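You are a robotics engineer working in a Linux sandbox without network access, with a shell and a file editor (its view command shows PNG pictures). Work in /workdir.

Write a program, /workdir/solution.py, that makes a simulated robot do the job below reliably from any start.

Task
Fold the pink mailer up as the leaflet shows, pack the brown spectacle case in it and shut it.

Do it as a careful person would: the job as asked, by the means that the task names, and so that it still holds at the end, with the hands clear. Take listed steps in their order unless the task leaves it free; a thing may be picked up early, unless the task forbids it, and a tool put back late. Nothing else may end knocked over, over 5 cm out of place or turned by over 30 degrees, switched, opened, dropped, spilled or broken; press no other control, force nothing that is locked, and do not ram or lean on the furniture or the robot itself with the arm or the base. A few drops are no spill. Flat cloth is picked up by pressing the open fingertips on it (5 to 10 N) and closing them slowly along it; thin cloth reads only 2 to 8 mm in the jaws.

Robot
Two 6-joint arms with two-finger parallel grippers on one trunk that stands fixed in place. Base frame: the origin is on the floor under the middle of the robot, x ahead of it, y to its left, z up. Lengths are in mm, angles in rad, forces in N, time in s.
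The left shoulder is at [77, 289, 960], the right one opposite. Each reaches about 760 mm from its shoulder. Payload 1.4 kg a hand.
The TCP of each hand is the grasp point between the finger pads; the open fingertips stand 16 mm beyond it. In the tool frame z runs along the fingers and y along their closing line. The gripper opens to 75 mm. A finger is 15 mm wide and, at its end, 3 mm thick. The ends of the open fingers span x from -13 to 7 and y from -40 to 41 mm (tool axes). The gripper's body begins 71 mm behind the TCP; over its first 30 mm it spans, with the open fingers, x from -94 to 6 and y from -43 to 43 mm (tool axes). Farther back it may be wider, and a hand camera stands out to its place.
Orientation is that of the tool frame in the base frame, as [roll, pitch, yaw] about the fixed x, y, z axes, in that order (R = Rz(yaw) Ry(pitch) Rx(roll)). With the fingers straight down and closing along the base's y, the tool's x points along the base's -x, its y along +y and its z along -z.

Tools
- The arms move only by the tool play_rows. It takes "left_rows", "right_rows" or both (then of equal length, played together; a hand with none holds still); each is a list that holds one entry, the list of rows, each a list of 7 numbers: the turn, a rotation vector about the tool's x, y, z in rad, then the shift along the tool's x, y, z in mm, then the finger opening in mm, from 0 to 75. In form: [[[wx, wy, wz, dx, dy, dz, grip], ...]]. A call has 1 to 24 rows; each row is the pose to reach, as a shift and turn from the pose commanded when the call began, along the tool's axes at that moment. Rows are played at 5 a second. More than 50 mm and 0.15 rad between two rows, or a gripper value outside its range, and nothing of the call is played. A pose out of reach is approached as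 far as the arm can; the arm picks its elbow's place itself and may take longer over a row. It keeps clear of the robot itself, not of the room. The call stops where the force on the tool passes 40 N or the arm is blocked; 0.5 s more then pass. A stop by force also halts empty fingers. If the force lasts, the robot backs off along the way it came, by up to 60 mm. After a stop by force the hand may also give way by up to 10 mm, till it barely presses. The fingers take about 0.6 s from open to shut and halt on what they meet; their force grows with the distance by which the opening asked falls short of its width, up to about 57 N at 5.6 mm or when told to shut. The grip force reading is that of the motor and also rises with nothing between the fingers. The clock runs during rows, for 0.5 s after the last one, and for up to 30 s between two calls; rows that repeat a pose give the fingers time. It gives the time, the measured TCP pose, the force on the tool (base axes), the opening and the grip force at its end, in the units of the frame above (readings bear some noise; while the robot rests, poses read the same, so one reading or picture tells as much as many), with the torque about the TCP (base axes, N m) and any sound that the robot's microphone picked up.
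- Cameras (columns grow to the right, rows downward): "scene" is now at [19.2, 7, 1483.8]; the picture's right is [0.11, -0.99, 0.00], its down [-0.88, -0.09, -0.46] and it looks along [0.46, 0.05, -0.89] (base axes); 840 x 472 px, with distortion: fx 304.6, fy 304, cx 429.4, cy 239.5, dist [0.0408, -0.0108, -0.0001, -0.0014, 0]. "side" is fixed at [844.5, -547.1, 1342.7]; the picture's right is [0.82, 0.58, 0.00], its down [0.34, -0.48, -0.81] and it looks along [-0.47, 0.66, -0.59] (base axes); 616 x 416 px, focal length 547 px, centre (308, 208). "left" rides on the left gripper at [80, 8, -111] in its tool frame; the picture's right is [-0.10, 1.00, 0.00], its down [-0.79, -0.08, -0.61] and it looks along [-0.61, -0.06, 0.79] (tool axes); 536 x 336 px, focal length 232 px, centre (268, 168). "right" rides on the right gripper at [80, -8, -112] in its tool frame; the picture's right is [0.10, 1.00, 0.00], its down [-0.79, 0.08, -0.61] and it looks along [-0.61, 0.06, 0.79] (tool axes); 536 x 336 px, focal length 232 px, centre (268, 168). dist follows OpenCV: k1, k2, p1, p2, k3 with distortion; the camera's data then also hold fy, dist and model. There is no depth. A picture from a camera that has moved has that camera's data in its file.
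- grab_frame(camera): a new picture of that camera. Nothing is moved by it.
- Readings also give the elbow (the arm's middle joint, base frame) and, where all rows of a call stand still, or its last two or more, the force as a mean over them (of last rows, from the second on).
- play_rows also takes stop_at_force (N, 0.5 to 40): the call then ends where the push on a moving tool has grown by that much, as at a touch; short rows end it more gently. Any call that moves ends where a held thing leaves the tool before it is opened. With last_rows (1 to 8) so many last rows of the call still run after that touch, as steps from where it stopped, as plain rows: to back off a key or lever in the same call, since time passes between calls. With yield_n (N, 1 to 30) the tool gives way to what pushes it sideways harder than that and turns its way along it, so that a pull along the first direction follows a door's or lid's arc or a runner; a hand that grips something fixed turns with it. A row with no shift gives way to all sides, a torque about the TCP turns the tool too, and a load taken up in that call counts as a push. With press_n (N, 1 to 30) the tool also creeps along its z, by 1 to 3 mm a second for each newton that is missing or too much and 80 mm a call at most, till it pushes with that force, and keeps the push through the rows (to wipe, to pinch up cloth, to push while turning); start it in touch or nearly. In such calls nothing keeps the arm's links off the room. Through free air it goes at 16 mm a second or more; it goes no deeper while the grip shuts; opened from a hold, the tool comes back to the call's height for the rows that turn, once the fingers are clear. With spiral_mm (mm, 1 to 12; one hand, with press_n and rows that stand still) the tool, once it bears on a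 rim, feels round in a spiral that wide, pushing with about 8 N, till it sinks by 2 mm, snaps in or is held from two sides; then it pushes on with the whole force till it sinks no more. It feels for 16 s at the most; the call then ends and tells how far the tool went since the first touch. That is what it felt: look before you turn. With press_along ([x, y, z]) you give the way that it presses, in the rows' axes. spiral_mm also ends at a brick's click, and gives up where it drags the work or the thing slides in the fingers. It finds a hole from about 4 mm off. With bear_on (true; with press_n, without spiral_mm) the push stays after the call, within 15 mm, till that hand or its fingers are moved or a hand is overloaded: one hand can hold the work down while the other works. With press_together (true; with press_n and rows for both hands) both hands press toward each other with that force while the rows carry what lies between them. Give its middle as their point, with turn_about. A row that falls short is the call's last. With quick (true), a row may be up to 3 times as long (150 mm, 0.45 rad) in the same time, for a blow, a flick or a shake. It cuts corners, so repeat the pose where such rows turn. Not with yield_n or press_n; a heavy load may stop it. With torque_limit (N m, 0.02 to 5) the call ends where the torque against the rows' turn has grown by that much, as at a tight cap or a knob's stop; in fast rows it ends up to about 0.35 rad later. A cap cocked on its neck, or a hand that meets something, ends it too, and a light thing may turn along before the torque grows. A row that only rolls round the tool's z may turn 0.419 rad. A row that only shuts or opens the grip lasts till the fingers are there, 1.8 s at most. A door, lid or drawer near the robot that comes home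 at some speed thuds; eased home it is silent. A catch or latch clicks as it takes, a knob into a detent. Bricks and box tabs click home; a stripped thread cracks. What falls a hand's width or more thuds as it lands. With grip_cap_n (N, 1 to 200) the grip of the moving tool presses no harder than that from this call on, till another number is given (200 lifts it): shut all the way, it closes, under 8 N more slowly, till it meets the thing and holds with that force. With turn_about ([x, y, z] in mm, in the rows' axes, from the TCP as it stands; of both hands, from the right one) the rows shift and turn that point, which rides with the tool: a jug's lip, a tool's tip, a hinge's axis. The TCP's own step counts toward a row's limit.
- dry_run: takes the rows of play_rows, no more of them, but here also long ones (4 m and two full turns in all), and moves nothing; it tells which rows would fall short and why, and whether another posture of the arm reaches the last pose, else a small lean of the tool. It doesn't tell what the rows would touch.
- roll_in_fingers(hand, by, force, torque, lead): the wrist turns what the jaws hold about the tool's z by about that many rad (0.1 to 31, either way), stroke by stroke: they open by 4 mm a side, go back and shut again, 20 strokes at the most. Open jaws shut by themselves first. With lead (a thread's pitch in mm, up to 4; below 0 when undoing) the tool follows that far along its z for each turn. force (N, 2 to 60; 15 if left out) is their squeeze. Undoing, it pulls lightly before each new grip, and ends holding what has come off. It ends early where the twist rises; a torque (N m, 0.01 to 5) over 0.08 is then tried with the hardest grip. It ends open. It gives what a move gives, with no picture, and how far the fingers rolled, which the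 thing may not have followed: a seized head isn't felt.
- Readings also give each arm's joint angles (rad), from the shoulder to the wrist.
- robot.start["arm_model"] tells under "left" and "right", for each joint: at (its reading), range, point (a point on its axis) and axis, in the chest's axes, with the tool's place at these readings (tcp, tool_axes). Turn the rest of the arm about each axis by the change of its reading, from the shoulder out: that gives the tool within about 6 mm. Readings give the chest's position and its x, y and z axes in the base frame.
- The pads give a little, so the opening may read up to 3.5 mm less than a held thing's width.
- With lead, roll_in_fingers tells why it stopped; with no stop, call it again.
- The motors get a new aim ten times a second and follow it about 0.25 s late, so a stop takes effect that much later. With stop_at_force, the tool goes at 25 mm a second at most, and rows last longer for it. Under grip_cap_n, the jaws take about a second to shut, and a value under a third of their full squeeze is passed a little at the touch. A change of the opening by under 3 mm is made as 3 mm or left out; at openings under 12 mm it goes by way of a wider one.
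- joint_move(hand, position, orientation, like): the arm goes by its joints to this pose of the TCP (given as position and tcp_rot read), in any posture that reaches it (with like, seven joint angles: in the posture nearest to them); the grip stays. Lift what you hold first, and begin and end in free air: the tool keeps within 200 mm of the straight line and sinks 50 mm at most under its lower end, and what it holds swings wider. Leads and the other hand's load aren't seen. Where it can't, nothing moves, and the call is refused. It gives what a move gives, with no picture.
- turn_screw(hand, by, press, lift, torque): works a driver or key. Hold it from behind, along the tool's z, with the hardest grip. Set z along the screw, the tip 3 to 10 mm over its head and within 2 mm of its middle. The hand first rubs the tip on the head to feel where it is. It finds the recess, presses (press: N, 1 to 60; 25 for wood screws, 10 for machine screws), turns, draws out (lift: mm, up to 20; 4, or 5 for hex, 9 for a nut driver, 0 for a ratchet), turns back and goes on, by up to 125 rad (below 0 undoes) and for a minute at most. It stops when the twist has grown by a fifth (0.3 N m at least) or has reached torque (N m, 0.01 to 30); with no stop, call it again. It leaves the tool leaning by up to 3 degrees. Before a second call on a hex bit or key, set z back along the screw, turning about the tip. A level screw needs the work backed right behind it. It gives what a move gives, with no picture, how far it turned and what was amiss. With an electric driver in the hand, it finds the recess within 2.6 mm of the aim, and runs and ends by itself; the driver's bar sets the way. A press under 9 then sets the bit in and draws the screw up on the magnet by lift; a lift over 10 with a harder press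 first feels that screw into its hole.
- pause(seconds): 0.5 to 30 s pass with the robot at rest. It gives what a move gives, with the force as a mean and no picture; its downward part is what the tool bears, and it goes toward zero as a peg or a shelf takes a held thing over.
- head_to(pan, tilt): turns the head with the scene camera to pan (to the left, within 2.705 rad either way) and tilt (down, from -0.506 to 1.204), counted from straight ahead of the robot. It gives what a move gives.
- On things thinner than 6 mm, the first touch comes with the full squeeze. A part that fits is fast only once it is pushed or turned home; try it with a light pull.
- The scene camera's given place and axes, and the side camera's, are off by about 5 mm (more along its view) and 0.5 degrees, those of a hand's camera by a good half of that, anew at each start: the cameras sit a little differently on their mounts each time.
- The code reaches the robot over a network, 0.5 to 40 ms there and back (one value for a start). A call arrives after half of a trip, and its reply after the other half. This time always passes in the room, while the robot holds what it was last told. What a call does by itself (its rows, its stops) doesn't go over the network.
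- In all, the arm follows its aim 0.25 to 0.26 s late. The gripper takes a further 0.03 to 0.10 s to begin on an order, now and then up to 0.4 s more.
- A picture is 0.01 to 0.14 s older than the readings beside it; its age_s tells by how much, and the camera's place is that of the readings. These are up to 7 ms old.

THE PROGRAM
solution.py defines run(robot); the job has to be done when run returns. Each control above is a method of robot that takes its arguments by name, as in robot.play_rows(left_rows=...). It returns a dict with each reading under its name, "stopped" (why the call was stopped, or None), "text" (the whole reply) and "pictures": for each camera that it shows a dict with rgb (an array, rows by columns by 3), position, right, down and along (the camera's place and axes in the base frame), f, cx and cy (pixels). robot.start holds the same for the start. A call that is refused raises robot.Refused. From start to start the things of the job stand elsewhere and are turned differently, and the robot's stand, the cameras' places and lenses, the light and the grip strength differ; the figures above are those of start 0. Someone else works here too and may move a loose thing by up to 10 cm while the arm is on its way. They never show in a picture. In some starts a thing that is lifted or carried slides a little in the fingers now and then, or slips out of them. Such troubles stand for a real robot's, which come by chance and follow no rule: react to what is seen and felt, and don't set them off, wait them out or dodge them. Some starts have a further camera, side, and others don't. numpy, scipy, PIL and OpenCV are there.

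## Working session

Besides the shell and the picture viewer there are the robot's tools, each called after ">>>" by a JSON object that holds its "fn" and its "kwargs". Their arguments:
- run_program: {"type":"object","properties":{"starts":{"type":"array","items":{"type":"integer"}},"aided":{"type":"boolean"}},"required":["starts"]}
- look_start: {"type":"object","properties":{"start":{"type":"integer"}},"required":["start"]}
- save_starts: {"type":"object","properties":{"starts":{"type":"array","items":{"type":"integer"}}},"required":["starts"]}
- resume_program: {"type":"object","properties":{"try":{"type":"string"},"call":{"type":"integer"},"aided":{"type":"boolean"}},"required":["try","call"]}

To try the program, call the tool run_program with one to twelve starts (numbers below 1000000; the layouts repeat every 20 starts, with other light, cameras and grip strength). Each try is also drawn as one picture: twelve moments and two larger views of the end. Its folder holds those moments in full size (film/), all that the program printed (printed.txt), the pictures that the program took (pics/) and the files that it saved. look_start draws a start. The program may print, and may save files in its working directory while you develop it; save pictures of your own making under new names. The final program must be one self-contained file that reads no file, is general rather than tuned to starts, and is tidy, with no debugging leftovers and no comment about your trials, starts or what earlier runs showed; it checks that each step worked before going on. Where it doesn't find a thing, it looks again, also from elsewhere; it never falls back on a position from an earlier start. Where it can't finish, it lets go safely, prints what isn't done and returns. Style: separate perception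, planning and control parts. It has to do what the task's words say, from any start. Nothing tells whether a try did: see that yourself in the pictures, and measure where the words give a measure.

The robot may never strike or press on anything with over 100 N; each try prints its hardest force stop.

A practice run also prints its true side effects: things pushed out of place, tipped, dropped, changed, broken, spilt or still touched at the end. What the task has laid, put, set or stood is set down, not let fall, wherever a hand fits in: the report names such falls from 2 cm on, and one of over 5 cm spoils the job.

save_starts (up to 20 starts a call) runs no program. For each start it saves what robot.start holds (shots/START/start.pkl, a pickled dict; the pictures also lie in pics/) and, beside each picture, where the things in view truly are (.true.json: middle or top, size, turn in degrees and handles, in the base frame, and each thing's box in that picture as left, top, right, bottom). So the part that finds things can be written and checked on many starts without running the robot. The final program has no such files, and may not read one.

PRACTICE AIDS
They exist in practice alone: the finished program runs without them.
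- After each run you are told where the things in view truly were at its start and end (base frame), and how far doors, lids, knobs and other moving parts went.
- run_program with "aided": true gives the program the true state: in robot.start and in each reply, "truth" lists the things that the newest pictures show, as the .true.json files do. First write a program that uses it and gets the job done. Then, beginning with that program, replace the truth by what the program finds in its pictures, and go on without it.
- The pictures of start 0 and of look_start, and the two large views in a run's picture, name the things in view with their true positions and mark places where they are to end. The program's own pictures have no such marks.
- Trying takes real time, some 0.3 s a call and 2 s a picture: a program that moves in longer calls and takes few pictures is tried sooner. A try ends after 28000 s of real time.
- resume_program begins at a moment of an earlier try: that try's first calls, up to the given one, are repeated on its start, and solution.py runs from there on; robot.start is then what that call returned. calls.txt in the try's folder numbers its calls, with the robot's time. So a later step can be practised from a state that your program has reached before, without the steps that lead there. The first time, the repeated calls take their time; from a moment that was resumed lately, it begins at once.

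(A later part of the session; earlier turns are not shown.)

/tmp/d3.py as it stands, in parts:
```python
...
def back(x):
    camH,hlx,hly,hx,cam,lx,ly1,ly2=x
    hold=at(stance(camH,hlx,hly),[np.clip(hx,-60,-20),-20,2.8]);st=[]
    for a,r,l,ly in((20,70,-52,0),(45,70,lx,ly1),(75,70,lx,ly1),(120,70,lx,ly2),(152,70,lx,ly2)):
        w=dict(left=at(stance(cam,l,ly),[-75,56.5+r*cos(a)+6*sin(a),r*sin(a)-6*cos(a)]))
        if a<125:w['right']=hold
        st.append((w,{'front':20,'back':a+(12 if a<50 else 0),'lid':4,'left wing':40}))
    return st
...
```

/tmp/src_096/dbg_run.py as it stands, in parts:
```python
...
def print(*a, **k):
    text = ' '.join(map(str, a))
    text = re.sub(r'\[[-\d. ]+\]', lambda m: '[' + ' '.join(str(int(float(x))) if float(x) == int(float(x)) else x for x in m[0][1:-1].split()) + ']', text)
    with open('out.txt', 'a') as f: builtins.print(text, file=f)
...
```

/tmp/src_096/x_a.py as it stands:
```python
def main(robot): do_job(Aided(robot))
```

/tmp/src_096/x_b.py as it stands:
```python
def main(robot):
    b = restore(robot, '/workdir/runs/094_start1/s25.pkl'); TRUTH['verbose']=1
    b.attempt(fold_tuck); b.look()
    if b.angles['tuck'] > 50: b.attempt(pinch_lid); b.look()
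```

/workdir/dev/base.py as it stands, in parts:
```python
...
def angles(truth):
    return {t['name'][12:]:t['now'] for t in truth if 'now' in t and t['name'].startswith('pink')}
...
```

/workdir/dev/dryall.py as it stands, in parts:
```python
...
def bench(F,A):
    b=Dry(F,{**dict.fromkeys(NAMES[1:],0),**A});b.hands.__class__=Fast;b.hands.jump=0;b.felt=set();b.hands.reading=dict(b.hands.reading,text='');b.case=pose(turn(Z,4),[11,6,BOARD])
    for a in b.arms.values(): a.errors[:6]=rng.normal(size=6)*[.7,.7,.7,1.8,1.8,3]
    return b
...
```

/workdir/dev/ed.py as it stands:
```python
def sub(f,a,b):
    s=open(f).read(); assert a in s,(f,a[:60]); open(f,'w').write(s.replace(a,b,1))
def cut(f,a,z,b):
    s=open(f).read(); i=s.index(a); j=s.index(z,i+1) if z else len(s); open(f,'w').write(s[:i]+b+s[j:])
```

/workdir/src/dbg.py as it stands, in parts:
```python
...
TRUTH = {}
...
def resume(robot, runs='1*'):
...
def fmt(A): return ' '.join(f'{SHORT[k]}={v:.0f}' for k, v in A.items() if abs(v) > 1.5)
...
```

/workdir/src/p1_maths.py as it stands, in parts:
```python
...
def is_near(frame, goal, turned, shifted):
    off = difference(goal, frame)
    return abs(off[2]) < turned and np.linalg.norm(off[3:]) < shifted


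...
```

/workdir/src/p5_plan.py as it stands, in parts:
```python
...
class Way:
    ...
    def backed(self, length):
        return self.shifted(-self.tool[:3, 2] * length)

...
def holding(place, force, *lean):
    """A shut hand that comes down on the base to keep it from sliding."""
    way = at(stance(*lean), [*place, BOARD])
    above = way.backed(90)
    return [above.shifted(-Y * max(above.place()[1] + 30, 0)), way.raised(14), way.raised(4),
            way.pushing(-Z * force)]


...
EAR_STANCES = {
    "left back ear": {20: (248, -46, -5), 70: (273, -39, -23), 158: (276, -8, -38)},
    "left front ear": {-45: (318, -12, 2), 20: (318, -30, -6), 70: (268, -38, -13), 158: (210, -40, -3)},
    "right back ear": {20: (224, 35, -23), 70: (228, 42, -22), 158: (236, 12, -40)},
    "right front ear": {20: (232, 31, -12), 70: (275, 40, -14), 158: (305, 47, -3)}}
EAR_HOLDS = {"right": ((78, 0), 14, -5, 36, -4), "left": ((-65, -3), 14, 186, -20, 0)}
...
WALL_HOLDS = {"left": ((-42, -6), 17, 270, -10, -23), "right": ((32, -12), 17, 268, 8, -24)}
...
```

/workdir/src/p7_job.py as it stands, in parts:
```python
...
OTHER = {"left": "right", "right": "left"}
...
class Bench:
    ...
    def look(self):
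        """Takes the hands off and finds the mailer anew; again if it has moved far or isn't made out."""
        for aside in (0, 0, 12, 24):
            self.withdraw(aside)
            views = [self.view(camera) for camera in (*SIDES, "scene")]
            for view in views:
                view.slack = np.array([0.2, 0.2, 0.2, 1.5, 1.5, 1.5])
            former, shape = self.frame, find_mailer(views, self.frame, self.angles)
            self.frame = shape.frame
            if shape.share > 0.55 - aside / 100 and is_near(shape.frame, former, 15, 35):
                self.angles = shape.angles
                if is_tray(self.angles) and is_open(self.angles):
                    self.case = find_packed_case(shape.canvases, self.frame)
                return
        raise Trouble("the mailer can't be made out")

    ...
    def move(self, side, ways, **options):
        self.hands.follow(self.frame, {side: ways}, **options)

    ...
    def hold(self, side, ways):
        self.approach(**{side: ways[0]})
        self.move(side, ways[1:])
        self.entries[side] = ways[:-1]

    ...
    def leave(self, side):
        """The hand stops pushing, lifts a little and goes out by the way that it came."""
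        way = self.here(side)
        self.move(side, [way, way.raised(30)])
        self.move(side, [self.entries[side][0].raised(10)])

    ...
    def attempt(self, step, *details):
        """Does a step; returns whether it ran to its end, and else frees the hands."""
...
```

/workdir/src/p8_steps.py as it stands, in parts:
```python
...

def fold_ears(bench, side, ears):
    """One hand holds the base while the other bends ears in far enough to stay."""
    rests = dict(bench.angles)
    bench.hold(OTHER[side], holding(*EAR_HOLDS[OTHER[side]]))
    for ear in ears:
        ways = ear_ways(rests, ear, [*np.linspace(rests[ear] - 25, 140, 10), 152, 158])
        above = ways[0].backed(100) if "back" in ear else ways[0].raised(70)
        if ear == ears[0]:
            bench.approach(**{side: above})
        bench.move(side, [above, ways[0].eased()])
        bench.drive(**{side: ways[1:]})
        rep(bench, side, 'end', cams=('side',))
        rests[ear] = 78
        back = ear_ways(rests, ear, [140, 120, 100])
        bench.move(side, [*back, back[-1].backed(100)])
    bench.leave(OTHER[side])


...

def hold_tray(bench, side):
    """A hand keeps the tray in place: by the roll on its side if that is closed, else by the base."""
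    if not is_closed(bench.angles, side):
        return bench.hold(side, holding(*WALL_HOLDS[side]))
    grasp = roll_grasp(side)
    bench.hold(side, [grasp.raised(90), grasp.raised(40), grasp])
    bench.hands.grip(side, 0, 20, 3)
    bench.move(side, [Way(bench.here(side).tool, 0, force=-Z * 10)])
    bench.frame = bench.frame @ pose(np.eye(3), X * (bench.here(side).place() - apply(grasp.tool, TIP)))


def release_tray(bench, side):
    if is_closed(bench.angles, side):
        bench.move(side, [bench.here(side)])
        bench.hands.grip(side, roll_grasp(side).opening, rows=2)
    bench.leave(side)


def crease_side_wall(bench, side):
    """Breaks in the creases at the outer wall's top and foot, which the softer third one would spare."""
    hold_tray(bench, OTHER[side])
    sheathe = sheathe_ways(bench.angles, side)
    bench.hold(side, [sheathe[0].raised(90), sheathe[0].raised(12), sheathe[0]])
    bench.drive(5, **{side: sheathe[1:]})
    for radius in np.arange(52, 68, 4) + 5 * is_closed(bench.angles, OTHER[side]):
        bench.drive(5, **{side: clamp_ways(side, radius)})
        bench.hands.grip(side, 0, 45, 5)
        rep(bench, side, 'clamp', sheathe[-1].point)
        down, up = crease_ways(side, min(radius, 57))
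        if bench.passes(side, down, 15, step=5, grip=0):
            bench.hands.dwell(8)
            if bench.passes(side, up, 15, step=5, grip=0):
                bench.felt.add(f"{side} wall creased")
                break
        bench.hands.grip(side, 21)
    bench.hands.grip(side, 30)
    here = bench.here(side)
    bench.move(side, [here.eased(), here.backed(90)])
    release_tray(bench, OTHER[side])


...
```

```bash
cd /workdir; cat src/dbg.py | head -150; cat src/x_a.py; cat src/x_b.py; cat src/mk src/mkclean
```

```text
import pickle, time, traceback
np.set_printoptions(suppress=True, linewidth=200)
LOG = []
TRUE_NAMES = {'front wall': 'front', 'back wall': 'back', 'lid': 'lid', 'tuck flap': 'tuck'}
for _s in SIDES:
    TRUE_NAMES.update({f'{_s} outer wall': f'{_s} outer', f'{_s} wall top': f'{_s} top', f'{_s} inner wall': f'{_s} inner', f'{_s} front ear': f'{_s} front ear', f'{_s} back ear': f'{_s} back ear', f'{_s} lid wing': f'{_s} wing'})
def true_frame(truth):
    m = [t for t in truth or [] if t['name'] == 'pink mailer']
    return on_table(*m[0]['centre'][:2], m[0]['yaw']) if m else None
MID = {n: np.r_[(np.min(p[3], 0) + np.max(p[3], 0)) / 2, 0] for n, p in PANELS.items()}
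def true_angles(truth):
    seen = {TRUE_NAMES[t['name'][12:]]: t for t in truth or [] if t['name'][12:] in TRUE_NAMES and 'now' in t}
    A = {k: t['now'] for k, t in seen.items()}; F = true_frame(truth)
    stale = [n for n in NAMES[1:] if n not in A and any(carries(n, k) for k in seen)]
    if stale and F is not None:
        old = TRUTH.get('A', {})
        def res(x):
            P = panel_poses({**A, **dict(zip(stale, x))})
            return np.r_[np.concatenate([apply(F @ P[NAMES.index(k)], MID[k]) - t['centre'] for k, t in seen.items()]), .02 * (x - [old.get(n, 0) for n in stale])]
        A.update(zip(stale, least_squares(res, [old.get(n, 0) + .1 for n in stale]).x))
    return A
def slim(r): return {k: v for k, v in r.items() if k not in ('pictures', 'text', 'truth')}
def dump(robot): pickle.dump(dict(log=LOG, start=robot.start), open('log.pkl', 'wb'))
TRUTH = {}
SHORT = {n: ''.join(w[0] for w in n.split()).upper() if ' ' in n else n for n in NAMES}
def rep(b, side, label, point=TIP, cams=('side',)):
    h = b.hands; cams = cams if TRUTH.get('pics') else ()
    for c in cams:
        r = b.robot.grab_frame(camera=c if TRUTH.get('side', 1) else 'scene'); TRUTH['F'] = true_frame(r['truth']) if true_frame(r['truth']) is not None else TRUTH.get('F')
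        TRUTH.setdefault('A', {}).update(true_angles(r['truth']))
    if not cams:
        t = h.reading.get('truth'); TRUTH.setdefault('A', {}).update(true_angles(t))
        if true_frame(t) is not None: TRUTH['F'] = true_frame(t)
    G = inverse(b.frame); T = G @ h.tool(side); want = G @ h.arms[side].true_pose(h.goal[side]); d = difference(b.frame, TRUTH['off'] @ TRUTH['F'])
    was = TRUTH.get('was', {}); TRUTH['was'] = dict(TRUTH['A'])
    print(f"{label:8s}{side[0]} tip", apply(T, point).round(0), 'err', (apply(T, point) - apply(want, point)).round(0), 'rot', round(np.linalg.norm(difference(want, T)[:3])), 'f', (G[:3, :3] @ h.reading[side + '_contact_force']).round(0),
          f"w{h.width(side):.0f}/{h.reading[side + '_grasp_force']:.0f}N", 'box', d[2:5].round(0), ' '.join(f'{SHORT[k]}={v:.0f}' for k, v in TRUTH['A'].items() if abs(v - was.get(k, 0)) > 1.5))
def zs(b):
    t = b.robot.grab_frame(camera='scene')['truth']
    print('    z', {SHORT[TRUE_NAMES[x['name'][12:]]]: apply(inverse(b.frame), apply(TRUTH['off'], x['centre'])).round(0).tolist() for x in t if x['name'][12:] in ('front wall', 'right front ear', 'left front ear', 'lid')})
def state(b, name='state', quiet=False):
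    h = b.hands
    d = dict(clock=h.reading['clock'], frame=b.frame, angles=b.angles, table_colour=b.table_colour, errors={s: a.errors for s, a in h.arms.items()}, mounts={s: a.mount for s, a in h.arms.items()}, arms={s: vars(a) for s, a in h.arms.items()},
             hands={k: getattr(h, k) for k in 'commanded sense aim goal load opening'.split()}, truth={k: v for k, v in TRUTH.items() if k not in ('bench', 'watch', 'verbose', 'pics')}, extra={k: v for k, v in vars(b).items() if k not in ('robot', 'hands', 'shot', 'views', 'arms', 'entries')})
    pickle.dump(d, open(name + '.pkl', 'wb')); quiet or print('STATE', name, 'clock', h.reading['clock'])
class Counted:
    def __init__(s, robot): s._r = robot
    def __getattr__(s, k):
        a = getattr(s._r, k)
        if k in ('start', 'Refused'): return a
        def f(*x, **y):
            TRUTH['calls'] = TRUTH.get('calls', 0) + 1
            s.last = a(*x, **y); return s.last
        return f
def restore(robot, path, call=None, cls=None):
    robot = Counted(robot)
    d = pickle.load(open(path, 'rb')); cls = cls or Aided; b = cls.__new__(cls); h = Hands.__new__(Hands)
    ref = Hands(type('R', (), dict(start=pickle.load(open('/workdir/shots/0/start.pkl', 'rb'))))); vars(h).update(vars(ref))
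    h.robot, h.reading = robot, robot.start; vars(h).update(d['hands'])
    for s in SIDES: vars(h.arms[s]).update(d['arms'][s])
    b.entries = {}; b.felt = {s + ' wall creased' for s in SIDES if bend_of(d['truth']['A'], s) > 40}; b.case = None; b.elbow_room = 0; vars(b).update(d['extra']); b.robot, b.hands, b.arms = robot, h, h.arms; TRUTH.update(d['truth']); TRUTH['calls'] = call or TRUTH['calls']
    TRUTH['bench'] = lambda: b
    assert abs(d.get('clock', robot.start['clock']) - robot.start['clock']) < .6, 'wrong call'
    return b
def resume(robot, runs='1*'):
    import glob
    for f in sorted(glob.glob(f'/workdir/runs/{runs}/out.txt'), reverse=True):
        for n, t in re.findall(r'LOOK(\d+) call \d+ t(\d+)', open(f).read()):
            p = f[:-7] + f's{int(n):02d}.pkl'
            if abs(int(t) - robot.start['clock']) < 1.1 and glob.glob(p):
                d = pickle.load(open(p, 'rb'))
                if abs(d['clock'] - robot.start['clock']) < .3 and all(np.linalg.norm(d['hands']['commanded'][s][:3, 3] - robot.start[s + '_position']) < 25 for s in SIDES):
                    print('resumed', p); return restore(robot, p)
def fmt(A): return ' '.join(f'{SHORT[k]}={v:.0f}' for k, v in A.items() if abs(v) > 1.5)
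class Aided(Bench):
    """frame by vision, angles by truth; logs each look"""
    def __init__(self, robot): Bench.__init__(self, Counted(robot)); TRUTH['side'] = 'side' in robot.start['pictures']
    def snap(self, camera):
        v = Bench.snap(self, camera); t = self.robot.last.get('truth'); v.name = camera; TRUTH['bench'] = lambda: self
        if 'off' not in TRUTH:
            SURVEY.append((camera, v.picture, v.camera, v.free.copy(), self.hands.joints(camera) if camera in SIDES else None))
        TRUTH.setdefault('A', {}).update(true_angles(t)); TRUTH['T'] = t
        if true_frame(t) is not None: TRUTH['F'] = true_frame(t)
        for c in t or []:
            if c['name'] == 'brown spectacle case': TRUTH['C'] = c
        return v
    def survey(self):
        try: Bench.survey(self)
        finally: pickle.dump((self.robot.start, SURVEY, TRUTH['F']), open('survey.pkl', 'wb'))
        TRUTH['off'] = self.frame @ inverse(TRUTH['F'])
    def estimate(self, views):
        t = time.process_time(); S = _find_mailer(views, self.frame, self.angles); t = time.process_time() - t
        ref = TRUTH['off'] @ TRUTH['F']; A = {**self.angles, **TRUTH['A']}
        n = TRUTH['n'] = TRUTH.get('n', 0) + 1
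        pickle.dump(dict(views=[(v.picture, v.camera, self.table_colour[v.name], v.free) for v in views], before=(self.frame, self.angles), frame=ref, angles=A, truth=TRUTH['T'], off=TRUTH['off']), open(f'look{n:02d}.pkl', 'wb'))
        red = lambda a: {**{k: v for k, v in a.items() if 'top' not in k}, **{s + ' inner': lift_of(a, s) for s in SIDES}}
        err = ' '.join(f'{SHORT[k]}{v - red(A)[k]:+.0f}' for k, v in red(S.angles).items() if abs(v - red(A)[k]) > (3.5 if k in ('back', 'lid', 'front') else 6))
        print(f"LOOK{n} call {TRUTH.get('calls')} t{self.hands.reading['clock']:.0f} at {S.frame[0,3]:.0f},{S.frame[1,3]:.0f},{heading(S.frame):.0f} moved", difference(self.frame, S.frame)[2:5].round(0), 'vs', difference(ref, S.frame)[2:5].round(0), f'{S.share:.2f}', fmt(A), f'cpu{t:.0f}', 'ERR', err)
        return S
    def look(self):
        Bench.look(self); state(self, f"s{TRUTH['n']:02d}", quiet=True)
        c = apply(inverse(TRUTH['F']), TRUTH['C']['centre'])
        if is_tray(self.angles) and self.angles['lid'] < 25 and (self.case is not None or abs(c[0]) < 150):
            print('packed', c.round(), round(wrap(2 * (TRUTH['C']['yaw'] - heading(TRUTH['F']))) / 2), 'seen', self.case is not None and np.r_[self.case[:2, 3], heading(self.case)].round())
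SURVEY = []; _find_mailer = find_mailer
def find_mailer(views, frame, angles): return TRUTH['bench']().estimate(views)
def _on_step(h, side, frame, way, extra):
    if not way.drive.any() or 'off' not in TRUTH: return
    t = h.reading.get('truth'); A = TRUTH.setdefault('A', {}); old = dict(A); A.update(true_angles(t))
    if true_frame(t) is not None: TRUTH['F'] = true_frame(t)
    p = apply(inverse(frame) @ h.tool(side), way.point)
    print(f"  .{side[0]}", apply(inverse(TRUTH['off'] @ TRUTH['F']) @ frame, p).round(0), 'err', (p - way.place()).round(0), f'F{np.linalg.norm(way.force):.0f}{extra:+.0f}', 'box', difference(frame, TRUTH['off'] @ TRUTH['F'])[2:5].round(0), ' '.join(f'{SHORT[k]}={v:.0f}' for k, v in A.items() if abs(v - old.get(k, 0)) > .7))
Hands.on_step = _on_step

def _on_reply(h):
    extra = [l for l in h.reading['text'].split('\n') if not l.startswith(('clock', 'left_', 'right_', 'chest', 'head', 'left joints', 'right joints', 'stops so far'))]
    if extra: print('  !!', f"t{h.reading['clock']:.0f}", extra)
    F = true_frame(h.reading.get('truth'))
    if F is not None:
        d = difference(TRUTH.get('last', F), F)
        if np.linalg.norm(d[2:5] * [2, 1, 1]) > 5:
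            fr = [f for f in traceback.extract_stack() if f.name not in ('<module>', 'run', 'main', 'do_job', 'work_through', 'attempt', '_on_reply', 'play') and f.filename == 'solution.py']
            print('  ~~ box', d[2:5].round().astype(int).tolist(), 'call', TRUTH['calls'], fr[0].name, '|', fr[0].line[:70])
        if np.linalg.norm(d[2:5] * [2, 1, 1]) > 5 or 'last' not in TRUTH: TRUTH['last'] = F
    for s in TRUTH.get('watch', ()): rep(TRUTH['bench'](), s, str(TRUTH['calls']), cams=())
    if TRUTH.get('both'):
        print('     ', TRUTH['calls'], *[f"{s[0]} {difference(h.arms[s].chain(h.aim[s])[0], read_pose(h.reading, s)).round()} q{np.degrees(h.joints(s)).round()}" for s in SIDES], [l for l in h.reading['text'].split('\n') if ' joints' in l or 'stops' in l])
Hands.on_reply = _on_reply
def main(robot): TRUTH['verbose']=0; do_job(Aided(robot))
def main(robot):
    b = resume(robot); TRUTH['pics']=1; TRUTH['verbose']=0
    side='right'; s=-SIDES[side]
    touch = at(stance(0, 0, -15), [95*s, 0, 55], TIP)
    b.hold(side, [touch.raised(70), touch.raised(8)])
    rep(b, side, 'above'); print(TRUTH['A']['right top'])
    for f in (2, 6, 10, 14, 18, 22):
        b.move(side, [touch.pushing(-Z*f)]); b.hands.dwell(1)
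        rep(b, side, f'f{f}'); print('   ', TRUTH['A']['right top'], TRUTH['A']['right outer'])
        b.move(side, [touch, touch.raised(8)])
        rep(b, side, f'off'); print('   ', TRUTH['A']['right top'], TRUTH['A']['right outer'])
    b.rise(50, side)
#!/bin/sh
cd /workdir/src; cat p[1-9]_*.py dbg.py dbg_run.py "$@" > ../solution.py; python3 -m py_compile ../solution.py
#!/usr/bin/env python3
import glob,re,py_compile
s=''.join(open(f).read() for f in sorted(glob.glob('/workdir/src/p[1-9]_*.py')))
s=re.sub(r'\n    def on_(step|reply)\(.*\n','',s)
s='\n'.join(l for l in s.split('\n') if not re.match(r"\s*(rep\(|print\('|self\.on_(step|reply))",l))
s=re.sub(r'\n+(# -----)',r'\n\n\n\1',s); s=re.sub(r'\n{4,}','\n\n\n',s).rstrip()+'\n'
assert not re.search(r'TRUTH|\brep\(|\bzs\(',s)
open('/workdir/solution.py','w').write(s); py_compile.compile('/workdir/solution.py',doraise=True); print(len(s.split('\n')),'lines')
```

```bash
cd /workdir; for f in runs/1[234]*/out.txt; do awk -v f=$f '/^>>/{s=$2" "$3" "$4} /^case /{if(s=="")s="park"} /left the tool/{print s}' $f; done | sort | uniq -c; grep -h "slip\|slid" runs/1[234]*/*.txt | grep -v "slide_blank\|slide blank" | cut -c1-200 | sort | uniq -c | sort -rn | head; ls runs/148_start110 | head -80 | tr '\n' ' '
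```

```text
      1 
     45 close side wall
     47 crease side wall
calls.txt film film.png look01.pkl look02.pkl look03.pkl look04.pkl look05.pkl look06.pkl look07.pkl look08.pkl look09.pkl look10.pkl look11.pkl look12.pkl look13.pkl look14.pkl look15.pkl look16.pkl look17.pkl look18.pkl look19.pkl look20.pkl look21.pkl look22.pkl look23.pkl look24.pkl look25.pkl look26.pkl look27.pkl look28.pkl look29.pkl look30.pkl look31.pkl look32.pkl look33.pkl look34.pkl look35.pkl look36.pkl out.txt pics printed.txt s01.pkl s02.pkl s04.pkl s05.pkl s06.pkl s07.pkl s08.pkl s09.pkl s10.pkl s11.pkl s12.pkl s13.pkl s14.pkl s15.pkl s16.pkl s17.pkl s18.pkl s20.pkl s21.pkl s22.pkl s23.pkl s24.pkl s25.pkl s26.pkl s27.pkl s28.pkl s29.pkl s30.pkl s31.pkl s32.pkl s33.pkl s34.pkl s35.pkl s36.pkl solution.py survey.pkl 
```

```bash
cd /workdir; for f in runs/1[234]*/out.txt; do awk -v f=$f '/^>>/{s=$2" "$3" "$4} /^case /{if(s=="")s="park"} /left the tool/{if(s=="")print f, $0}' $f; done | cut -c1-300; cat runs/148_start114/out.txt | head -20 | cut -c1-200; cat runs/148_start114/printed.txt | head
```

```text
runs/126_start52/out.txt [411.1, 48.0, 762.4] [-0.8, -0.6, 0.1] [474.4, -123.7, 785.0] [0.2, 0.6, -0.4] 5.1 stopped in row 3 (right hand): the held thing left the tool; the commanded pose is now the measured one
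calibrated [8, 8] 1.01
case [525 -147] 68 goal [630 -279] [522.0, -162.0, 756.0] 66.0 0
fetch_case: the case isn't in the jaws
case [534 -199] 66 goal [630 -279] [528.0, -216.0, 756.0] 64.0 0
set     r tip [428 53 9] err [0 -3 4] rot 1 f [-4 -4 5] w52/27N box [0 0 0] 
case [630 -285] 3 goal [630 -279] [620.0, -305.0, 756.0] 1.0 0
LOOK1 call 72 t123 at 317,32,-54 moved [0 2 1] vs [0 2 1] 0.92  cpu3 ERR 
>> slide blank 1
  .l [-90 132 0] err [0 2 -3] F10+0 box [-54 315 33] front=1
  .r [174 -30 -1] err [1 -2 -3] F10-1 box [-54 315 33] 
  ~~ box [-2, 17, 10] call 76 slide_blank | bench.hands.drive(ROOM, {side: along for side, (_, along) in plans.ite
  .l [-86 135 0] err [9 -1 -3] F10-2 box [-56 333 25] 
  .r [174 -30 -1] err [6 -4 -3] F10-2 box [-56 333 25] 
  .l [-84 136 0] err [-5 4 -3] F10-0 box [-56 336 23] 
  .r [174 -31 -1] err [0 3 -3] F10-2 box [-56 336 23] 
  ~~ box [-2, 18, 11] call 78 slide_blank | bench.hands.drive(ROOM, {side: along for side, (_, along) in plans.ite
  .l [-79 138 0] err [3 1 -3] F10-1 box [-58 353 16] 
  .r [175 -32 -1] err [2 1 -4] F10-2 box [-58 353 16] 
  ~~ box [-2, 9, 6] call 79 slide_blank | bench.hands.drive(ROOM, {side: along for side, (_, along) in plans.ite
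  .l [-78 139 -1] err [1 2 -3] F10-1 box [-60 363 12] 
```

```bash
cd /workdir; cut -c1-220 runs/126_start52/out.txt | head -40; tail -25 runs/126_start52/solution.py
```

```text
[411.1, 48.0, 762.4] [-0.8, -0.6, 0.1] [474.4, -123.7, 785.0] [0.2, 0.6, -0.4] 5.1 stopped in row 3 (right hand): the held thing left the tool; the commanded pose is now the measured one
clock: 589.3
left_position: [411.1, 48.0, 762.4]
left_tcp_rot: [-2.908, 0.375, -2.677]
left_contact_force: [-0.8, -0.6, 0.1]
left_ft_torque: [-0.01, 0.0, 0.01]
left_grip_width: 0.0
left_grasp_force: 40.7
left_joint angles: [0.618, 0.644, 0.0, 1.927, 0.182, 1.778, 0.995]
left_elbow: [206.0, 197.0, 1171.0]
right_position: [474.4, -123.7, 785.0]
right_tcp_rot: [2.611, 0.499, -2.953]
right_contact_force: [0.2, 0.6, -0.4]
right_ft_torque: [0.0, 0.0, 0.0]
right_grip_width: 5.1
right_grasp_force: 3.3
r
[411.2, 47.9, 762.4] [-0.2, 0.2, 1.1] [474.3, -123.7, 785.0] [-0.5, -0.7, -0.8] 5.1 None
[411.2, 47.9, 762.4] [-0.7, 0.2, 0.4] [474.3, -123.7, 785.0] [0.5, 0.2, 1.0] 5.1 None
def run(robot):
    out=open('out.txt','w')
    def show(r): print(r['left_position'],r['left_contact_force'],r['right_position'],r['right_contact_force'],r['right_grip_width'],r.get('stopped'),file=out,flush=True)
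    show(robot.start); print(robot.start['text'][:500],file=out)
    show(robot.pause(seconds=1))
    show(robot.play_rows(left_rows=[[[0,0,0,0,0,0,0]]*3]))
```

```bash
cd /workdir/src; python3 - <<'E'
exec(open('/workdir/dev/ed.py').read())
sub('p7_job.py','''        """Takes the hands off and finds the mailer anew; again if it has moved far or isn't made out."""
''','''        """Takes the hands off and finds the mailer anew.

        It looks again if that has moved far or isn't made out, or if a folded ear seems undone.
        """
''')
sub('p7_job.py','''            if shape.share > 0.55 - aside / 100 and is_near(shape.frame, former, 15, 35):
''','''            doubted = not aside and any(shape.angles[ear] < 45 and 65 < self.angles[ear] < 115 for ear in EAR_STANCES)
            if shape.share > 0.55 - aside / 100 and is_near(shape.frame, former, 15, 35) and not doubted:
''')
sub('p8_steps.py','''    bench.hold(OTHER[side], holding(*EAR_HOLDS[OTHER[side]]))
''','''    hold_tray(bench, OTHER[side], EAR_HOLDS)
''')
sub('p8_steps.py','''        bench.move(side, [*back, back[-1].backed(100)])
    bench.leave(OTHER[side])
''','''        bench.move(side, [*back, back[-1].backed(100)])
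    release_tray(bench, OTHER[side])
''')
sub('p8_steps.py','''def hold_tray(bench, side):''','''def hold_tray(bench, side, holds=WALL_HOLDS):''')
sub('p8_steps.py','''holding(*WALL_HOLDS[side])''','''holding(*holds[side])''')
sub('p8_steps.py','''"""One hand holds the base while the other bends ears in far enough to stay."""''','''"""One hand holds the tray while the other bends ears in far enough to stay."""''')
s=open('p8_steps.py').read()
a=s.index('def hold_tray'); b=s.index('def crease_side_wall')
blk=s[a:b]; s=s[:a]+s[b:]
c=s.index('def fold_ears'); s=s[:c]+blk+s[c:]
open('p8_steps.py','w').write(s)
E
awk 'length>112{print FILENAME": "FNR": "length}' p[1-9]_*.py | head -20; cat p2_model.py | sed -n 1,165p
```

```text
p7_job.py: 121: 118
p8_steps.py: 77: 152

# ------------------------------------------------------------------ the mailer

TABLE_Z = 740.0
BOARD = 2.8


def on_table(x, y, yaw):
    return pose(turn(Z, yaw), [x, y, TABLE_Z])


def blank_panels():
    """name: (parent, a point on the crease, way out from the crease, outline), all flat."""
    def mirrored(half):
        return half + [(-x, y) for x, y in half[::-1]]

    notch = [(10 * sin(a), -108 + 10 * cos(a)) for a in (15, 40, 65, 90)]
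    tuck = [(84, 217.5), (84, 242), (82, 251), (77, 257.5), (70, 261.5), (62, 262.5)]
    ear = [(95, 58.5), (146, 59), (149, 62), (149, 90), (137, 98), (124, 104), (95, 106.5)]
    wing = [(87.5, 110.5), (100, 115), (111, 124), (124, 142), (130.5, 159), (130.5, 196),
            (87.5, 211)]
    panels = {
        "base": (None, 0 * X, 0 * X, mirrored([(98, -56.5), (98, 56.5)])),
        "front": ("base", -56.5 * Y, -Y, mirrored(notch + [(95, -108), (95, -56.5)])),
        "back": ("base", 56.5 * Y, Y, mirrored([(95, 56.5), (95, 107.5)])),
        "lid": ("back", 107.5 * Y, Y, mirrored([(87.5, 107.5), (87.5, 217.5)])),
        "tuck": ("lid", 217.5 * Y, Y, mirrored(tuck)),
    }
    for side, s in (("left", -1), ("right", 1)):
        def add(name, parent, x, outline, t=1):
            outline = [(s * a, t * b) for a, b in outline][::s * t]
            panels[f"{side} {name}"] = (parent, s * x * X, s * X, outline)

        add("outer", "base", 98, [(98, -56.5), (149.5, -56.5), (149.5, 56.5), (98, 56.5)])
        add("top", f"{side} outer", 149.5, [(149.5, -55), (156.5, -54), (156.5, 54), (149.5, 55)])
        add("inner", f"{side} top", 156.5,
            [(156.5, -54), (206.5, -51.5), (206.5, 51.5), (156.5, 54)])
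        add("front ear", "front", 95, ear, -1)
        add("back ear", "back", 95, ear)
        add("wing", "lid", 87.5, wing)
    return panels


PANELS = blank_panels()
NAMES = list(PANELS)
CASE = np.array([150, 52, 32.0])
BLANK_REACH = 280


def panel_poses(angles):
    """Takes each panel's flat coordinates (z from mid-board) into the mailer's frame."""
    poses = {"base": pose(np.eye(3), Z * BOARD / 2)}
    for name, (parent, crease, out, _) in PANELS.items():
        if parent:
            fold = turn((out[1], -out[0], 0), angles.get(name, 0))
            poses[name] = poses[parent] @ pose(fold, crease - fold @ crease)
    return np.array(list(poses.values()))


def crease_lines(poses):
    """A point on each panel's crease and the axis that it folds about, in the poses' frame."""
    points = np.array([apply(p, panel[1]) for p, panel in zip(poses, PANELS.values())])
    axes = np.array([p[:3, :3] @ np.cross(panel[2], Z) for p, panel in zip(poses, PANELS.values())])
    return points, axes


def carries(name, other):
    """Whether folding the first panel moves the other one."""
    return other is not None and (other == name or carries(name, PANELS[other][0]))


CARRIES = np.array([[carries(name, other) for other in NAMES] for name in NAMES])


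def crease_moment(name, angle, rest):
    """About what it takes (N mm) to hold a crease at an angle; it keeps a set past 9 degrees."""
    bent = angle - max(rest, 0.545 * (angle - 9))
    if name in ("lid", "tuck"):
        return min(4.5 * bent, 200)
    return (5.5 if name in ("front", "back") else 1.2) * bent


def bend_of(angles, side):
    """The angle between a side's outer and inner wall, which its two close creases share."""
    return angles[f"{side} top"] + angles[f"{side} inner"]


def roll(side, outer, bend):
    top = np.interp(bend, [25, 55, 95], [0, 50, 88])
    return {f"{side} outer": outer, f"{side} top": top, f"{side} inner": bend - top}


def is_closed(angles, side):
    return angles[f"{side} outer"] > 72


def is_tray(angles):
    return is_closed(angles, "left") and is_closed(angles, "right")


def is_open(angles):
    """Whether the shutting of the lid is still to begin."""
    return angles["lid"] < 18 and angles["tuck"] < 50


def lift_of(angles, side):
    """How far a side's flap stands off the table, as the bend that would raise its edge as high."""
    return 2 * angles[f"{side} outer"] + bend_of(angles, side)


def locked(angles):
    """The angles that closed side walls hold fast."""
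    fast = {"front": 90.5, "back": 90} if is_tray(angles) else {}
    for side in ("left", "right"):
        if is_closed(angles, side):
            fast.update({**roll(side, 90, 179), f"{side} front ear": 90, f"{side} back ear": 90})
    return fast


def blank_map():
    """The flat blank at 2 px a mm, each panel drawn with its index, -1 around it."""
    labels = np.full((4 * BLANK_REACH,) * 2, -1, np.int32)
    for index, panel in enumerate(PANELS.values()):
        corners = np.round((np.array(panel[3]) + BLANK_REACH) * 2).astype(np.int32)
        cv2.fillPoly(labels, [corners], index)
    return labels


def blank_edges():
    """Points along every panel's outline: panel index, place and outward normal."""
    indices, points, normals = [], [], []
    for index, panel in enumerate(PANELS.values()):
        corners = np.c_[panel[3], np.zeros(len(panel[3]))]
        for a, b in zip(corners, np.roll(corners, -1, 0)):
            count = max(1, int(np.linalg.norm(b - a) / 4))
            for share in (np.arange(count) + 0.5) / count:
                indices.append(index)
                points.append(a + (b - a) * share)
                normals.append(unit(np.cross(b - a, Z)))
    return np.array(indices), np.array(points), np.array(normals)


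BLANK_MAP = blank_map()
EDGE_PANEL, EDGE_POINT, EDGE_NORMAL = blank_edges()


def panel_at(points):
    """The panel index at flat coordinates, -1 off the blank."""
    cells = np.clip(np.round((points[..., :2] + BLANK_REACH) * 2), 0, len(BLANK_MAP) - 1)
    cells = cells.astype(int)
    return BLANK_MAP[cells[..., 1], cells[..., 0]]


def first_hit(poses, eye, points):
    """For sight lines from the eye through the points: the first panel met, or -1."""
    nearest, hit = np.full(len(points), np.inf), np.full(len(points), -1)
    for index, frame in enumerate(poses):
        local = inverse(frame)
        start = apply(local, eye)
        way = apply(local, points) - start
        depth = (np.sign(start[2]) * BOARD / 2 - start[2]) / np.where(way[:, 2] == 0, 1e-9, way[:, 2])
        met = (depth > 0) & (depth < nearest) & (panel_at(start + way * depth[:, None]) == index)
        nearest[met], hit[met] = depth[met], index
    return hit
```

```bash
cd /workdir/src; python3 - <<'E'
exec(open('/workdir/dev/ed.py').read())
sub('p7_job.py','''not aside and any(shape.angles[ear] < 45 and 65 < self.angles[ear] < 115 for ear in EAR_STANCES)''','''not aside and has_unfolded(shape.angles, self.angles)''')
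sub('p2_model.py','''def lift_of(''','''def has_unfolded(angles, former):
    """Whether an ear that stood square has swung far out again."""
    return any(angles[name] < 45 and 65 < former[name] < 115 for name in angles if name.endswith("ear"))


def lift_of(''')
E
cat > x_b.py <<'E'
def main(robot):
    b = resume(robot); TRUTH['verbose']=0
    print(fmt(b.angles))
    b.angles['left front ear'] = 88
    b.look(); print(fmt(b.angles))
    b.angles['left front ear'] = 30; b.angles['left back ear'] = 45
    b.attempt(fold_ears, 'left', ['left back ear', 'left front ear'])
    b.look(); print(fmt(b.angles))
E
./mk x_b.py
```

```text
(no output)
```

>>> {"fn": "resume_program", "kwargs": {"try": "148_start110", "call": 458, "aided": true}}

```text
start 110: the program ran to its end; ended at 883 s after 44 calls; force stops 1, the hardest at 40 N; side effects: none; picture: runs/149_start110/film.png
truly, at the start (base frame, mm): pink mailer middle [360.0, 81.0, 741.0], turned 3.0 degrees; brown spectacle case middle [575.0, -41.0, 756.0], turned -98.0 degrees; pink mailer inside top [360.0, 85.0, 743.0], turned 3.0 degrees; pink mailer back wall middle [356.0, 163.0, 741.0], turned to -0.0 degrees (shut 90.0, open 0.0); pink mailer lid middle [353.0, 243.0, 741.0], turned to -0.0 degrees (shut 90.0, open 0.0); pink mailer left lid wing middle [247.0, 240.0, 741.0], turned to 0.0 degrees (shut 90.0, open 0.0); pink mailer left back ear middle [237.0, 156.0, 741.0], turned to 0.0 degrees (shut 90.0, open 0.0); pink mailer right lid wing middle [458.0, 250.0, 741.0], turned to 0.0 degrees (shut 90.0, open 0.0); pink mailer right back ear middle [476.0, 167.0, 741.0], turned to 0.0 degrees (shut 90.0, open 0.0); pink mailer tuck flap middle [349.0, 320.0, 741.0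], turned to -0.0 degrees (shut 90.0, open 0.0); pink mailer left outer wall middle [236.0, 75.0, 741.0], turned to -0.0 degrees (shut 90.0, open 0.0); pink mailer right outer wall middle [484.0, 87.0, 741.0], turned to -0.0 degrees (shut 90.0, open 0.0); pink mailer left wall top middle [207.0, 74.0, 741.0], turned to 0.0 degrees (shut 90.0, open 0.0); pink mailer front wall middle [364.0, -1.0, 741.0], turned to 0.0 degrees (shut 90.0, open 0.0); pink mailer right wall top middle [513.0, 88.0, 741.0], turned to 0.0 degrees (shut 90.0, open 0.0); pink mailer left inner wall middle [179.0, 73.0, 741.0], turned to 0.0 degrees (shut 90.0, open 0.0)
truly, at the end (base frame, mm): pink mailer middle [436.0, -26.0, 741.0], turned -71.0 degrees; brown spectacle case middle [639.0, -268.0, 756.0], turned -176.0 degrees; pink mailer inside top [440.0, -25.0, 743.0], turned -71.0 degrees; pink mailer left lid wing middle [459.0, 94.0, 849.0], turned to -1.3 degrees (shut 90.0, open 0.0); pink mailer tuck flap middle [496.0, -5.0, 924.0], turned to 0.1 degrees (shut 90.0, open 0.0); pink mailer right lid wing middle [527.0, -106.0, 849.0], turned to 1.3 degrees (shut 90.0, open 0.0); pink mailer right wall top middle [467.0, -116.0, 793.0], turned to 81.7 degrees (shut 90.0, open 0.0); pink mailer left inner wall middle [378.0, 143.0, 752.0], turned to 24.1 degrees (shut 90.0, open 0.0); pink mailer left front ear middle [374.0, 54.0, 766.0], turned to 88.9 degrees (shut 90.0, open 0.0); pink mailer lid middle [493.0, -6.0, 847.0], turned to -0.4 degrees (shut 90.0, open 0.0); pink mailer right front ear middle [436.0, -126.0, 766.0], turned to 89.5 degrees (shut 90.0, open 0.0); pink mailer left wall top middle [386.0, 119.0, 742.0], turned to -0.3 degrees (shut 90.0, open 0.0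); pink mailer left back ear middle [435.0, 78.0, 767.0], turned to 81.5 degrees (shut 90.0, open 0.0); pink mailer right inner wall middle [466.0, -113.0, 768.0], turned to 98.6 degrees (shut 90.0, open 0.0); pink mailer right outer wall middle [468.0, -119.0, 767.0], turned to 89.6 degrees (shut 90.0, open 0.0); pink mailer left outer wall middle [396.0, 91.0, 742.0], turned to 0.1 degrees (shut 90.0, open 0.0)
truly, parts that move: pink mailer back wall turns from 90 (shut) to 0 (open) degrees: -0 at the start, -0.2 to 143.5 on the way, 88 at the end; pink mailer lid turns from 90 (shut) to 0 (open) degrees: -0 at the start, -4.4 to 3.8 on the way, -0.4 at the end; pink mailer left lid wing turns from 90 (shut) to 0 (open) degrees: 0 at the start, -1.3 to 14.9 on the way, -1.3 at the end; pink mailer left back ear turns from 90 (shut) to 0 (open) degrees: 0 at the start, -18.7 to 157.3 on the way, 81.5 at the end; pink mailer right lid wing turns from 90 (shut) to 0 (open) degrees: 0 at the start, 0 to 1.4 on the way, 1.3 at the end; pink mailer right back ear turns from 90 (shut) to 0 (open) degrees: 0 at the start, -5.9 to 154.6 on the way, 89.5 at the end; pink mailer tuck flap turns from 90 (shut) to 0 (open) degrees: -0 at the start, -0 to 0.1 on the way, 0.1 at the end; pink mailer left outer wall turns from 90 (shut) to 0 (open) degrees: -0 at the start, -7.5 to 8.5 on the way, 0.1 at the end
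```

```bash
cd /workdir; cut -c1-220 runs/149_start110/out.txt
```

```text
resumed /workdir/runs/148_start110/s18.pkl
front=86 back=87 lid=2 LI=20 LFE=-2 LBE=82 LW=-2 RO=90 RT=88 RI=91 RFE=90 RBE=90 RW=3
LOOK19 call 462 t819 at 425,-20,-70 moved [0 0 0] vs [0 2 2] 0.87 front=89 back=88 LI=24 LFE=88 LBE=81 RO=90 RT=80 RI=100 RFE=90 RBE=90 cpu3 ERR 
front=86 back=86 lid=2 LO=2 LT=-2 LI=20 LFE=93 LBE=82 RO=90 RT=88 RI=91 RFE=90 RBE=90 RW=3
  .l [-134 36 14] err [-1 1 0] F0+0 box [0 -1 -2] lid=2
  .l [-127 24 14] err [0 -2 -1] F0-0 box [0 -1 -2] 
  .l [-118 17 15] err [0 -2 -1] F0-0 box [0 -1 -2] 
  .l [-108 12 17] err [1 -2 1] F1-1 box [0 -1 -2] 
  .l [-96 13 20] err [2 2 2] F1-1 box [0 -1 -2] LW=0 LBE=88
  .l [-99 17 18] err [-10 8 -1] F1+1 box [-1 0 -1] LW=2 LBE=82
  ~~ box [-4, 5, 5] call 476 fold_ears | bench.drive(**{side: ways[1:]})
  .l [-100 26 25] err [-11 15 1] F2+2 box [-4 5 4] LW=9 lid=4 LBE=84 back=86
  ~~ box [-2, 4, 4] call 477 fold_ears | bench.drive(**{side: ways[1:]})
  .l [-102 28 27] err [-15 20 2] F2+2 box [-6 10 8] LW=10 lid=5 LBE=82 RT=81 RI=99
  ~~ box [-1, 4, 3] call 478 fold_ears | bench.drive(**{side: ways[1:]})
  .l [-106 33 27] err [-21 24 2] F2+1 box [-7 14 10] LW=9
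  ~~ box [-2, 5, 3] call 479 fold_ears | bench.drive(**{side: ways[1:]})
  .l [-114 33 27] err [-28 26 1] F2-1 box [-9 19 12] 
  .l [-118 29 25] err [-33 21 0] F2-2 box [-10 21 13] LW=14
end     l tip [-92 59 22] err [-33 21 0] rot 8 f [-10 1 2] w0/41N box [-10 21 13] LW=14 lid=5 front=89 RT=82 RI=99
  ~~ box [3, 1, -5] call 481 fold_ears | bench.move(side, [*back, back[-1].backed(100)])
  .l [-161 -70 16] err [-3 -4 -3] F0+1 box [-6 19 7] lid=0 back=88 LFE=78
  .l [-151 -43 26] err [4 10 5] F0-0 box [-6 19 7] 
  .l [-139 -43 19] err [2 3 1] F1-1 box [-6 19 7] 
  .l [-129 -34 20] err [3 4 1] F1-1 box [-6 19 7] 
  .l [-120 -30 21] err [1 3 0] F1-1 box [-6 19 7] 
  .l [-107 -29 24] err [2 2 1] F1-1 box [-6 19 6] lid=-1
  .l [-96 -33 25] err [1 0 1] F1-1 box [-6 19 6] LFE=92
  .l [-90 -45 21] err [1 0 0] F2-2 box [-6 19 6] LFE=114
  .l [-84 -47 20] err [0 0 0] F2-2 box [-5 19 5] lid=1 LFE=140
  .l [-79 -50 19] err [-1 1 0] F3-2 box [-5 18 3] lid=-2 LFE=154
  ~~ box [4, -3, -10] call 493 fold_ears | bench.drive(**{side: ways[1:]})
  .l [-94 -62 50] err [1 -8 0] F6-3 box [-2 16 -2] LFE=158
end     l tip [-59 -45 22] err [1 -9 -1] rot 2 f [-2 1 1] w0/41N box [-2 16 -2] lid=-1 back=88 LFE=158
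LOOK20 call 502 t883 at 432,-34,-71 moved [-1 17 2] vs [1 2 3] 0.86 front=88 back=88 LI=24 LFE=89 LBE=82 RO=90 RT=82 RI=99 RFE=90 RBE=90 cpu6 ERR 
front=86 back=88 LI=20 LFE=84 LBE=82 LW=-5 RO=90 RT=88 RI=91 RFE=90 RBE=90 RW=3
```

```bash
cd /workdir/src; ./mkclean; cd ..; cp -r src dev/bak149; awk 'length>112{print FNR": "length}' solution.py; grep -n "print(\|open(\|#" solution.py | head -30; python3 -m pyflakes solution.py 2>&1 | head; sed -n 1,110p solution.py; python3 - <<'E'
import ast,re
s=open('/workdir/solution.py').read(); t=ast.parse(s)
names=[n.name for n in ast.walk(t) if isinstance(n,(ast.FunctionDef,ast.ClassDef))]
for n in t.body:
    if isinstance(n,ast.Assign):
        for x in ast.walk(n.targets[0]):
            if isinstance(x,ast.Name): names.append(x.id)
print('unused',[n for n in set(names) if len(re.findall(r'\b'+n+r'\b',s))<2])
for f in ast.walk(t):
    if isinstance(f,ast.FunctionDef):
        st={x.id for x in ast.walk(f) if isinstance(x,ast.Name) and isinstance(x.ctx,ast.Store)}|{a.arg for a in f.args.args}
        ld={x.id for x in ast.walk(f) if isinstance(x,ast.Name) and isinstance(x.ctx,ast.Load)}
        if st-ld-{'_','self'}: print(f.name, st-ld-{'_','self'})
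E
```

```text
2540 lines
18:# ------------------------------------------------------------------ maths
95:# ------------------------------------------------------------------ the mailer
194:def is_open(angles):
265:# ------------------------------------------------------------------ the arms' model
376:# ------------------------------------------------------------------ perception
917:# ------------------------------------------------------------------ planning
1568:# ------------------------------------------------------------------ control
1789:# ------------------------------------------------------------------ hands and eyes together
1909:                if is_tray(self.angles) and is_open(self.angles):
1970:            print(f"{step.__name__}: {trouble}")
1976:# ------------------------------------------------------------------ the steps
2419:# ------------------------------------------------------------------ the order of work
2499:    if is_open(bench.angles):
2536:        print("The case is packed and the mailer is shut.")
2539:        print(f"The job isn't done: {trouble}.")
python3.13: No module named pyflakes
"""Fold a roll-end mailer, pack a spectacle case in it and shut it, with two arms.

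Lengths are in mm, forces in N; angles are in degrees, but for the joints (rad).
The mailer's frame has its origin on the table under the middle of the base,
x toward the mailer's right, y toward its lid and z up.
"""
import re
from collections import Counter
from itertools import product

import cv2
import numpy as np
from scipy.ndimage import binary_fill_holes, distance_transform_edt, map_coordinates
from scipy.optimize import least_squares
from scipy.spatial.transform import Rotation


# ------------------------------------------------------------------ maths

X, Y, Z = np.eye(3)


def unit(v):
    v = np.asarray(v, float)
    return v / np.linalg.norm(v)


def cos(degrees):
    return np.cos(np.radians(degrees))


def sin(degrees):
    return np.sin(np.radians(degrees))


def rotation(vector):
    """The matrix of a rotation vector in rad."""
    return cv2.Rodrigues(np.asarray(vector, float))[0]


def turn(axis, degrees):
    return rotation(np.asarray(axis) * np.radians(degrees))


def rotation_vector(matrix):
    return Rotation.from_matrix(matrix).as_rotvec()


def pose(matrix, position):
    result = np.eye(4)
    result[:3, :3], result[:3, 3] = matrix, position
    return result


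def inverse(frame):
    return pose(frame[:3, :3].T, -frame[:3, :3].T @ frame[:3, 3])


def apply(frame, points):
    return np.asarray(points, float) @ frame[:3, :3].T + frame[:3, 3]


def nudge(change):
    """The pose for a turn (three values in degrees) and a shift (three values)."""
    return pose(rotation(np.radians(change[:3])), change[3:6])


def difference(a, b):
    """The nudge that leads from pose a to pose b."""
    step = inverse(a) @ b
    return np.r_[np.degrees(rotation_vector(step[:3, :3])), step[:3, 3]]


def between(a, b, share):
    return a @ nudge(difference(a, b) * share)


def is_near(frame, goal, turned, shifted):
    off = difference(goal, frame)
    return abs(off[2]) < turned and np.linalg.norm(off[3:]) < shifted


def bearing(vector):
    return np.degrees(np.arctan2(vector[1], vector[0]))


def heading(frame):
    return bearing(frame[:3, 0])


def wrap(degrees):
    return (degrees + 180) % 360 - 180


# ------------------------------------------------------------------ the mailer

TABLE_Z = 740.0
BOARD = 2.8


def on_table(x, y, yaw):
    return pose(turn(Z, yaw), [x, y, TABLE_Z])


def blank_panels():
    """name: (parent, a point on the crease, way out from the crease, outline), all flat."""
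    def mirrored(half):
        return half + [(-x, y) for x, y in half[::-1]]

    notch = [(10 * sin(a), -108 + 10 * cos(a)) for a in (15, 40, 65, 90)]
unused ['run']
```

```bash
cd /workdir; cat src/p3_arm.py
```

```text
# ------------------------------------------------------------------ the arms' model

SIDES = {"left": 1, "right": -1}
OPEN = 75.0
TIP = np.array([2.0, 0, 16])
TIP_EDGE = np.array([8.0, 0, 16])
APEXES = np.array([[4.3, -40.2, 16], [4.3, 40.2, 16]])
STIFFNESS = np.array([80, 80, 80, 10, 10, 10.0])
BACKLASH = np.radians([0.14, 0.05, 0.03, 0.04, 0.07, 0.05])


class Trouble(Exception):
    """A step of the job can't be done."""


class Arm:
    """Kinematics of one arm, with the errors that its own camera has shown."""
    JOINTS = [0, 1, 3, 4, 5, 6]
    ERROR_SPREAD = np.array([0.8, 0.8, 0.8, 2, 2, 4, 0.3, 0.3, 0.3, 2, 2, 4])

    def __init__(self, start, side):
        model = start["arm_model"][side]
        chest = pose(np.array(start["chest axes"]).T, start["chest position"])
        self.side = side
        self.home = np.array(model["at"])[self.JOINTS]
        self.ranges = np.array(model["range"])[self.JOINTS].T
        self.limits = self.ranges + [[0.05, 0.05, 0.2, 0.05, 0.05, 0.05], [-0.05] * 6]
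        self.points = apply(chest, np.array(model["point"])[self.JOINTS])
        self.axes = [unit(chest[:3, :3] @ model["axis"][j]) for j in self.JOINTS]
        tool = Rotation.from_matrix(np.array(model["tool_axes"]).T).as_matrix()
        self.tool = chest @ pose(tool, model["tcp"])
        self.errors = np.zeros(len(self.ERROR_SPREAD))
        self.mount = inverse(read_pose(start, side)) @ camera_pose(start["pictures"][side])

    def chain(self, joints):
        """The tool's pose, and a point on each joint's axis with its direction."""
        frame, points, axes = np.eye(4), [], []
        for point, axis, angle in zip(self.points, self.axes, joints - self.home):
            points.append(apply(frame, point))
            axes.append(frame[:3, :3] @ axis)
            step = rotation(axis * angle)
            frame = frame @ pose(step, point - step @ point)
        return frame @ self.tool, np.array(points), np.array(axes)

    def jacobian(self, joints, point=0 * X):
        frame, points, axes = self.chain(joints)
        return frame, np.vstack([np.cross(axes, apply(frame, point) - points).T, axes.T])

    def true_pose(self, joints):
        return self.chain(joints + np.radians(self.errors[:6]))[0]

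    def true_mount(self):
        return self.mount @ nudge(self.errors[6:])

    def true_camera(self, joints):
        return self.true_pose(joints) @ self.true_mount()

    def solve(self, goal, joints, true=True, point=0 * X, lever=200.0):
        """The joint readings nearest to the given ones for a pose, and by how much they miss.

        The miss is that of a point of the hand, with its turn counted at the end of a lever.
        """
        weights, limits = np.repeat([1, lever], 3), self.limits if true else self.ranges
        for _ in range(40):
            frame, jacobian = self.jacobian(joints + true * np.radians(self.errors[:6]), point)
            miss = weights * np.r_[apply(goal, point) - apply(frame, point),
                                   rotation_vector(goal[:3, :3] @ frame[:3, :3].T)]
            jacobian, stopped = jacobian * weights[:, None], np.zeros(6, bool)
            for _ in range(3):
                step = np.linalg.solve(jacobian.T @ jacobian + np.diag(25 + 1e9 * stopped), jacobian.T @ miss)
                stopped |= np.where(step < 0, joints <= limits[0], joints >= limits[1])
            if np.abs(step).max() < 5e-5:
                break
            joints = np.clip(joints + step * min(1, 0.4 / np.abs(step).max()), *limits)
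        return joints, np.linalg.norm(miss)

    def reach(self, goal, point, joints):
        """The joint readings for a pose; at the arm's limits the hand turns a little about the point."""
        joints, miss = self.solve(goal, joints, point=point)
        if miss > 0.5:
            joints, miss = self.solve(goal, joints, point=point, lever=8)
        if miss > 3:
            raise Trouble(f"the {self.side} hand can't reach its place")
        return joints

    def read_joints(self, reading):
        joints = np.array(reading[f"{self.side}_joint angles"])[self.JOINTS]
        return self.solve(read_pose(reading, self.side), joints, true=False)[0]


def read_pose(reading, side):
    return pose(Rotation.from_euler("xyz", reading[f"{side}_tcp_rot"]).as_matrix(),
                reading[f"{side}_position"])


def camera_pose(picture):
    axes = np.c_[picture["right"], picture["down"], picture["along"]]
    return pose(Rotation.from_matrix(axes).as_matrix(), picture["position"])


def finger_corners(side, opening):
    """The hull of one finger in the tool's frame; side is +1 or -1 along its y."""
    sections = ((16, -2, 2.5), (0, -15, 6), (-20, -33, 14), (-40, -59, 22), (-56, -92, 28))
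    return np.array([(x, side * (opening / 2 + y), z)
                     for z, back, thick in sections for x in (back, 8) for y in (0, thick)])


PALM = np.array([(x, y, z) for x in (-100, 10) for y in (-45, 45) for z in (-56, -90)])
CAMERA_BODY = np.array([(x, y, z) for x in (55, 100) for y in (-30, 30) for z in (-84, -135)])
```

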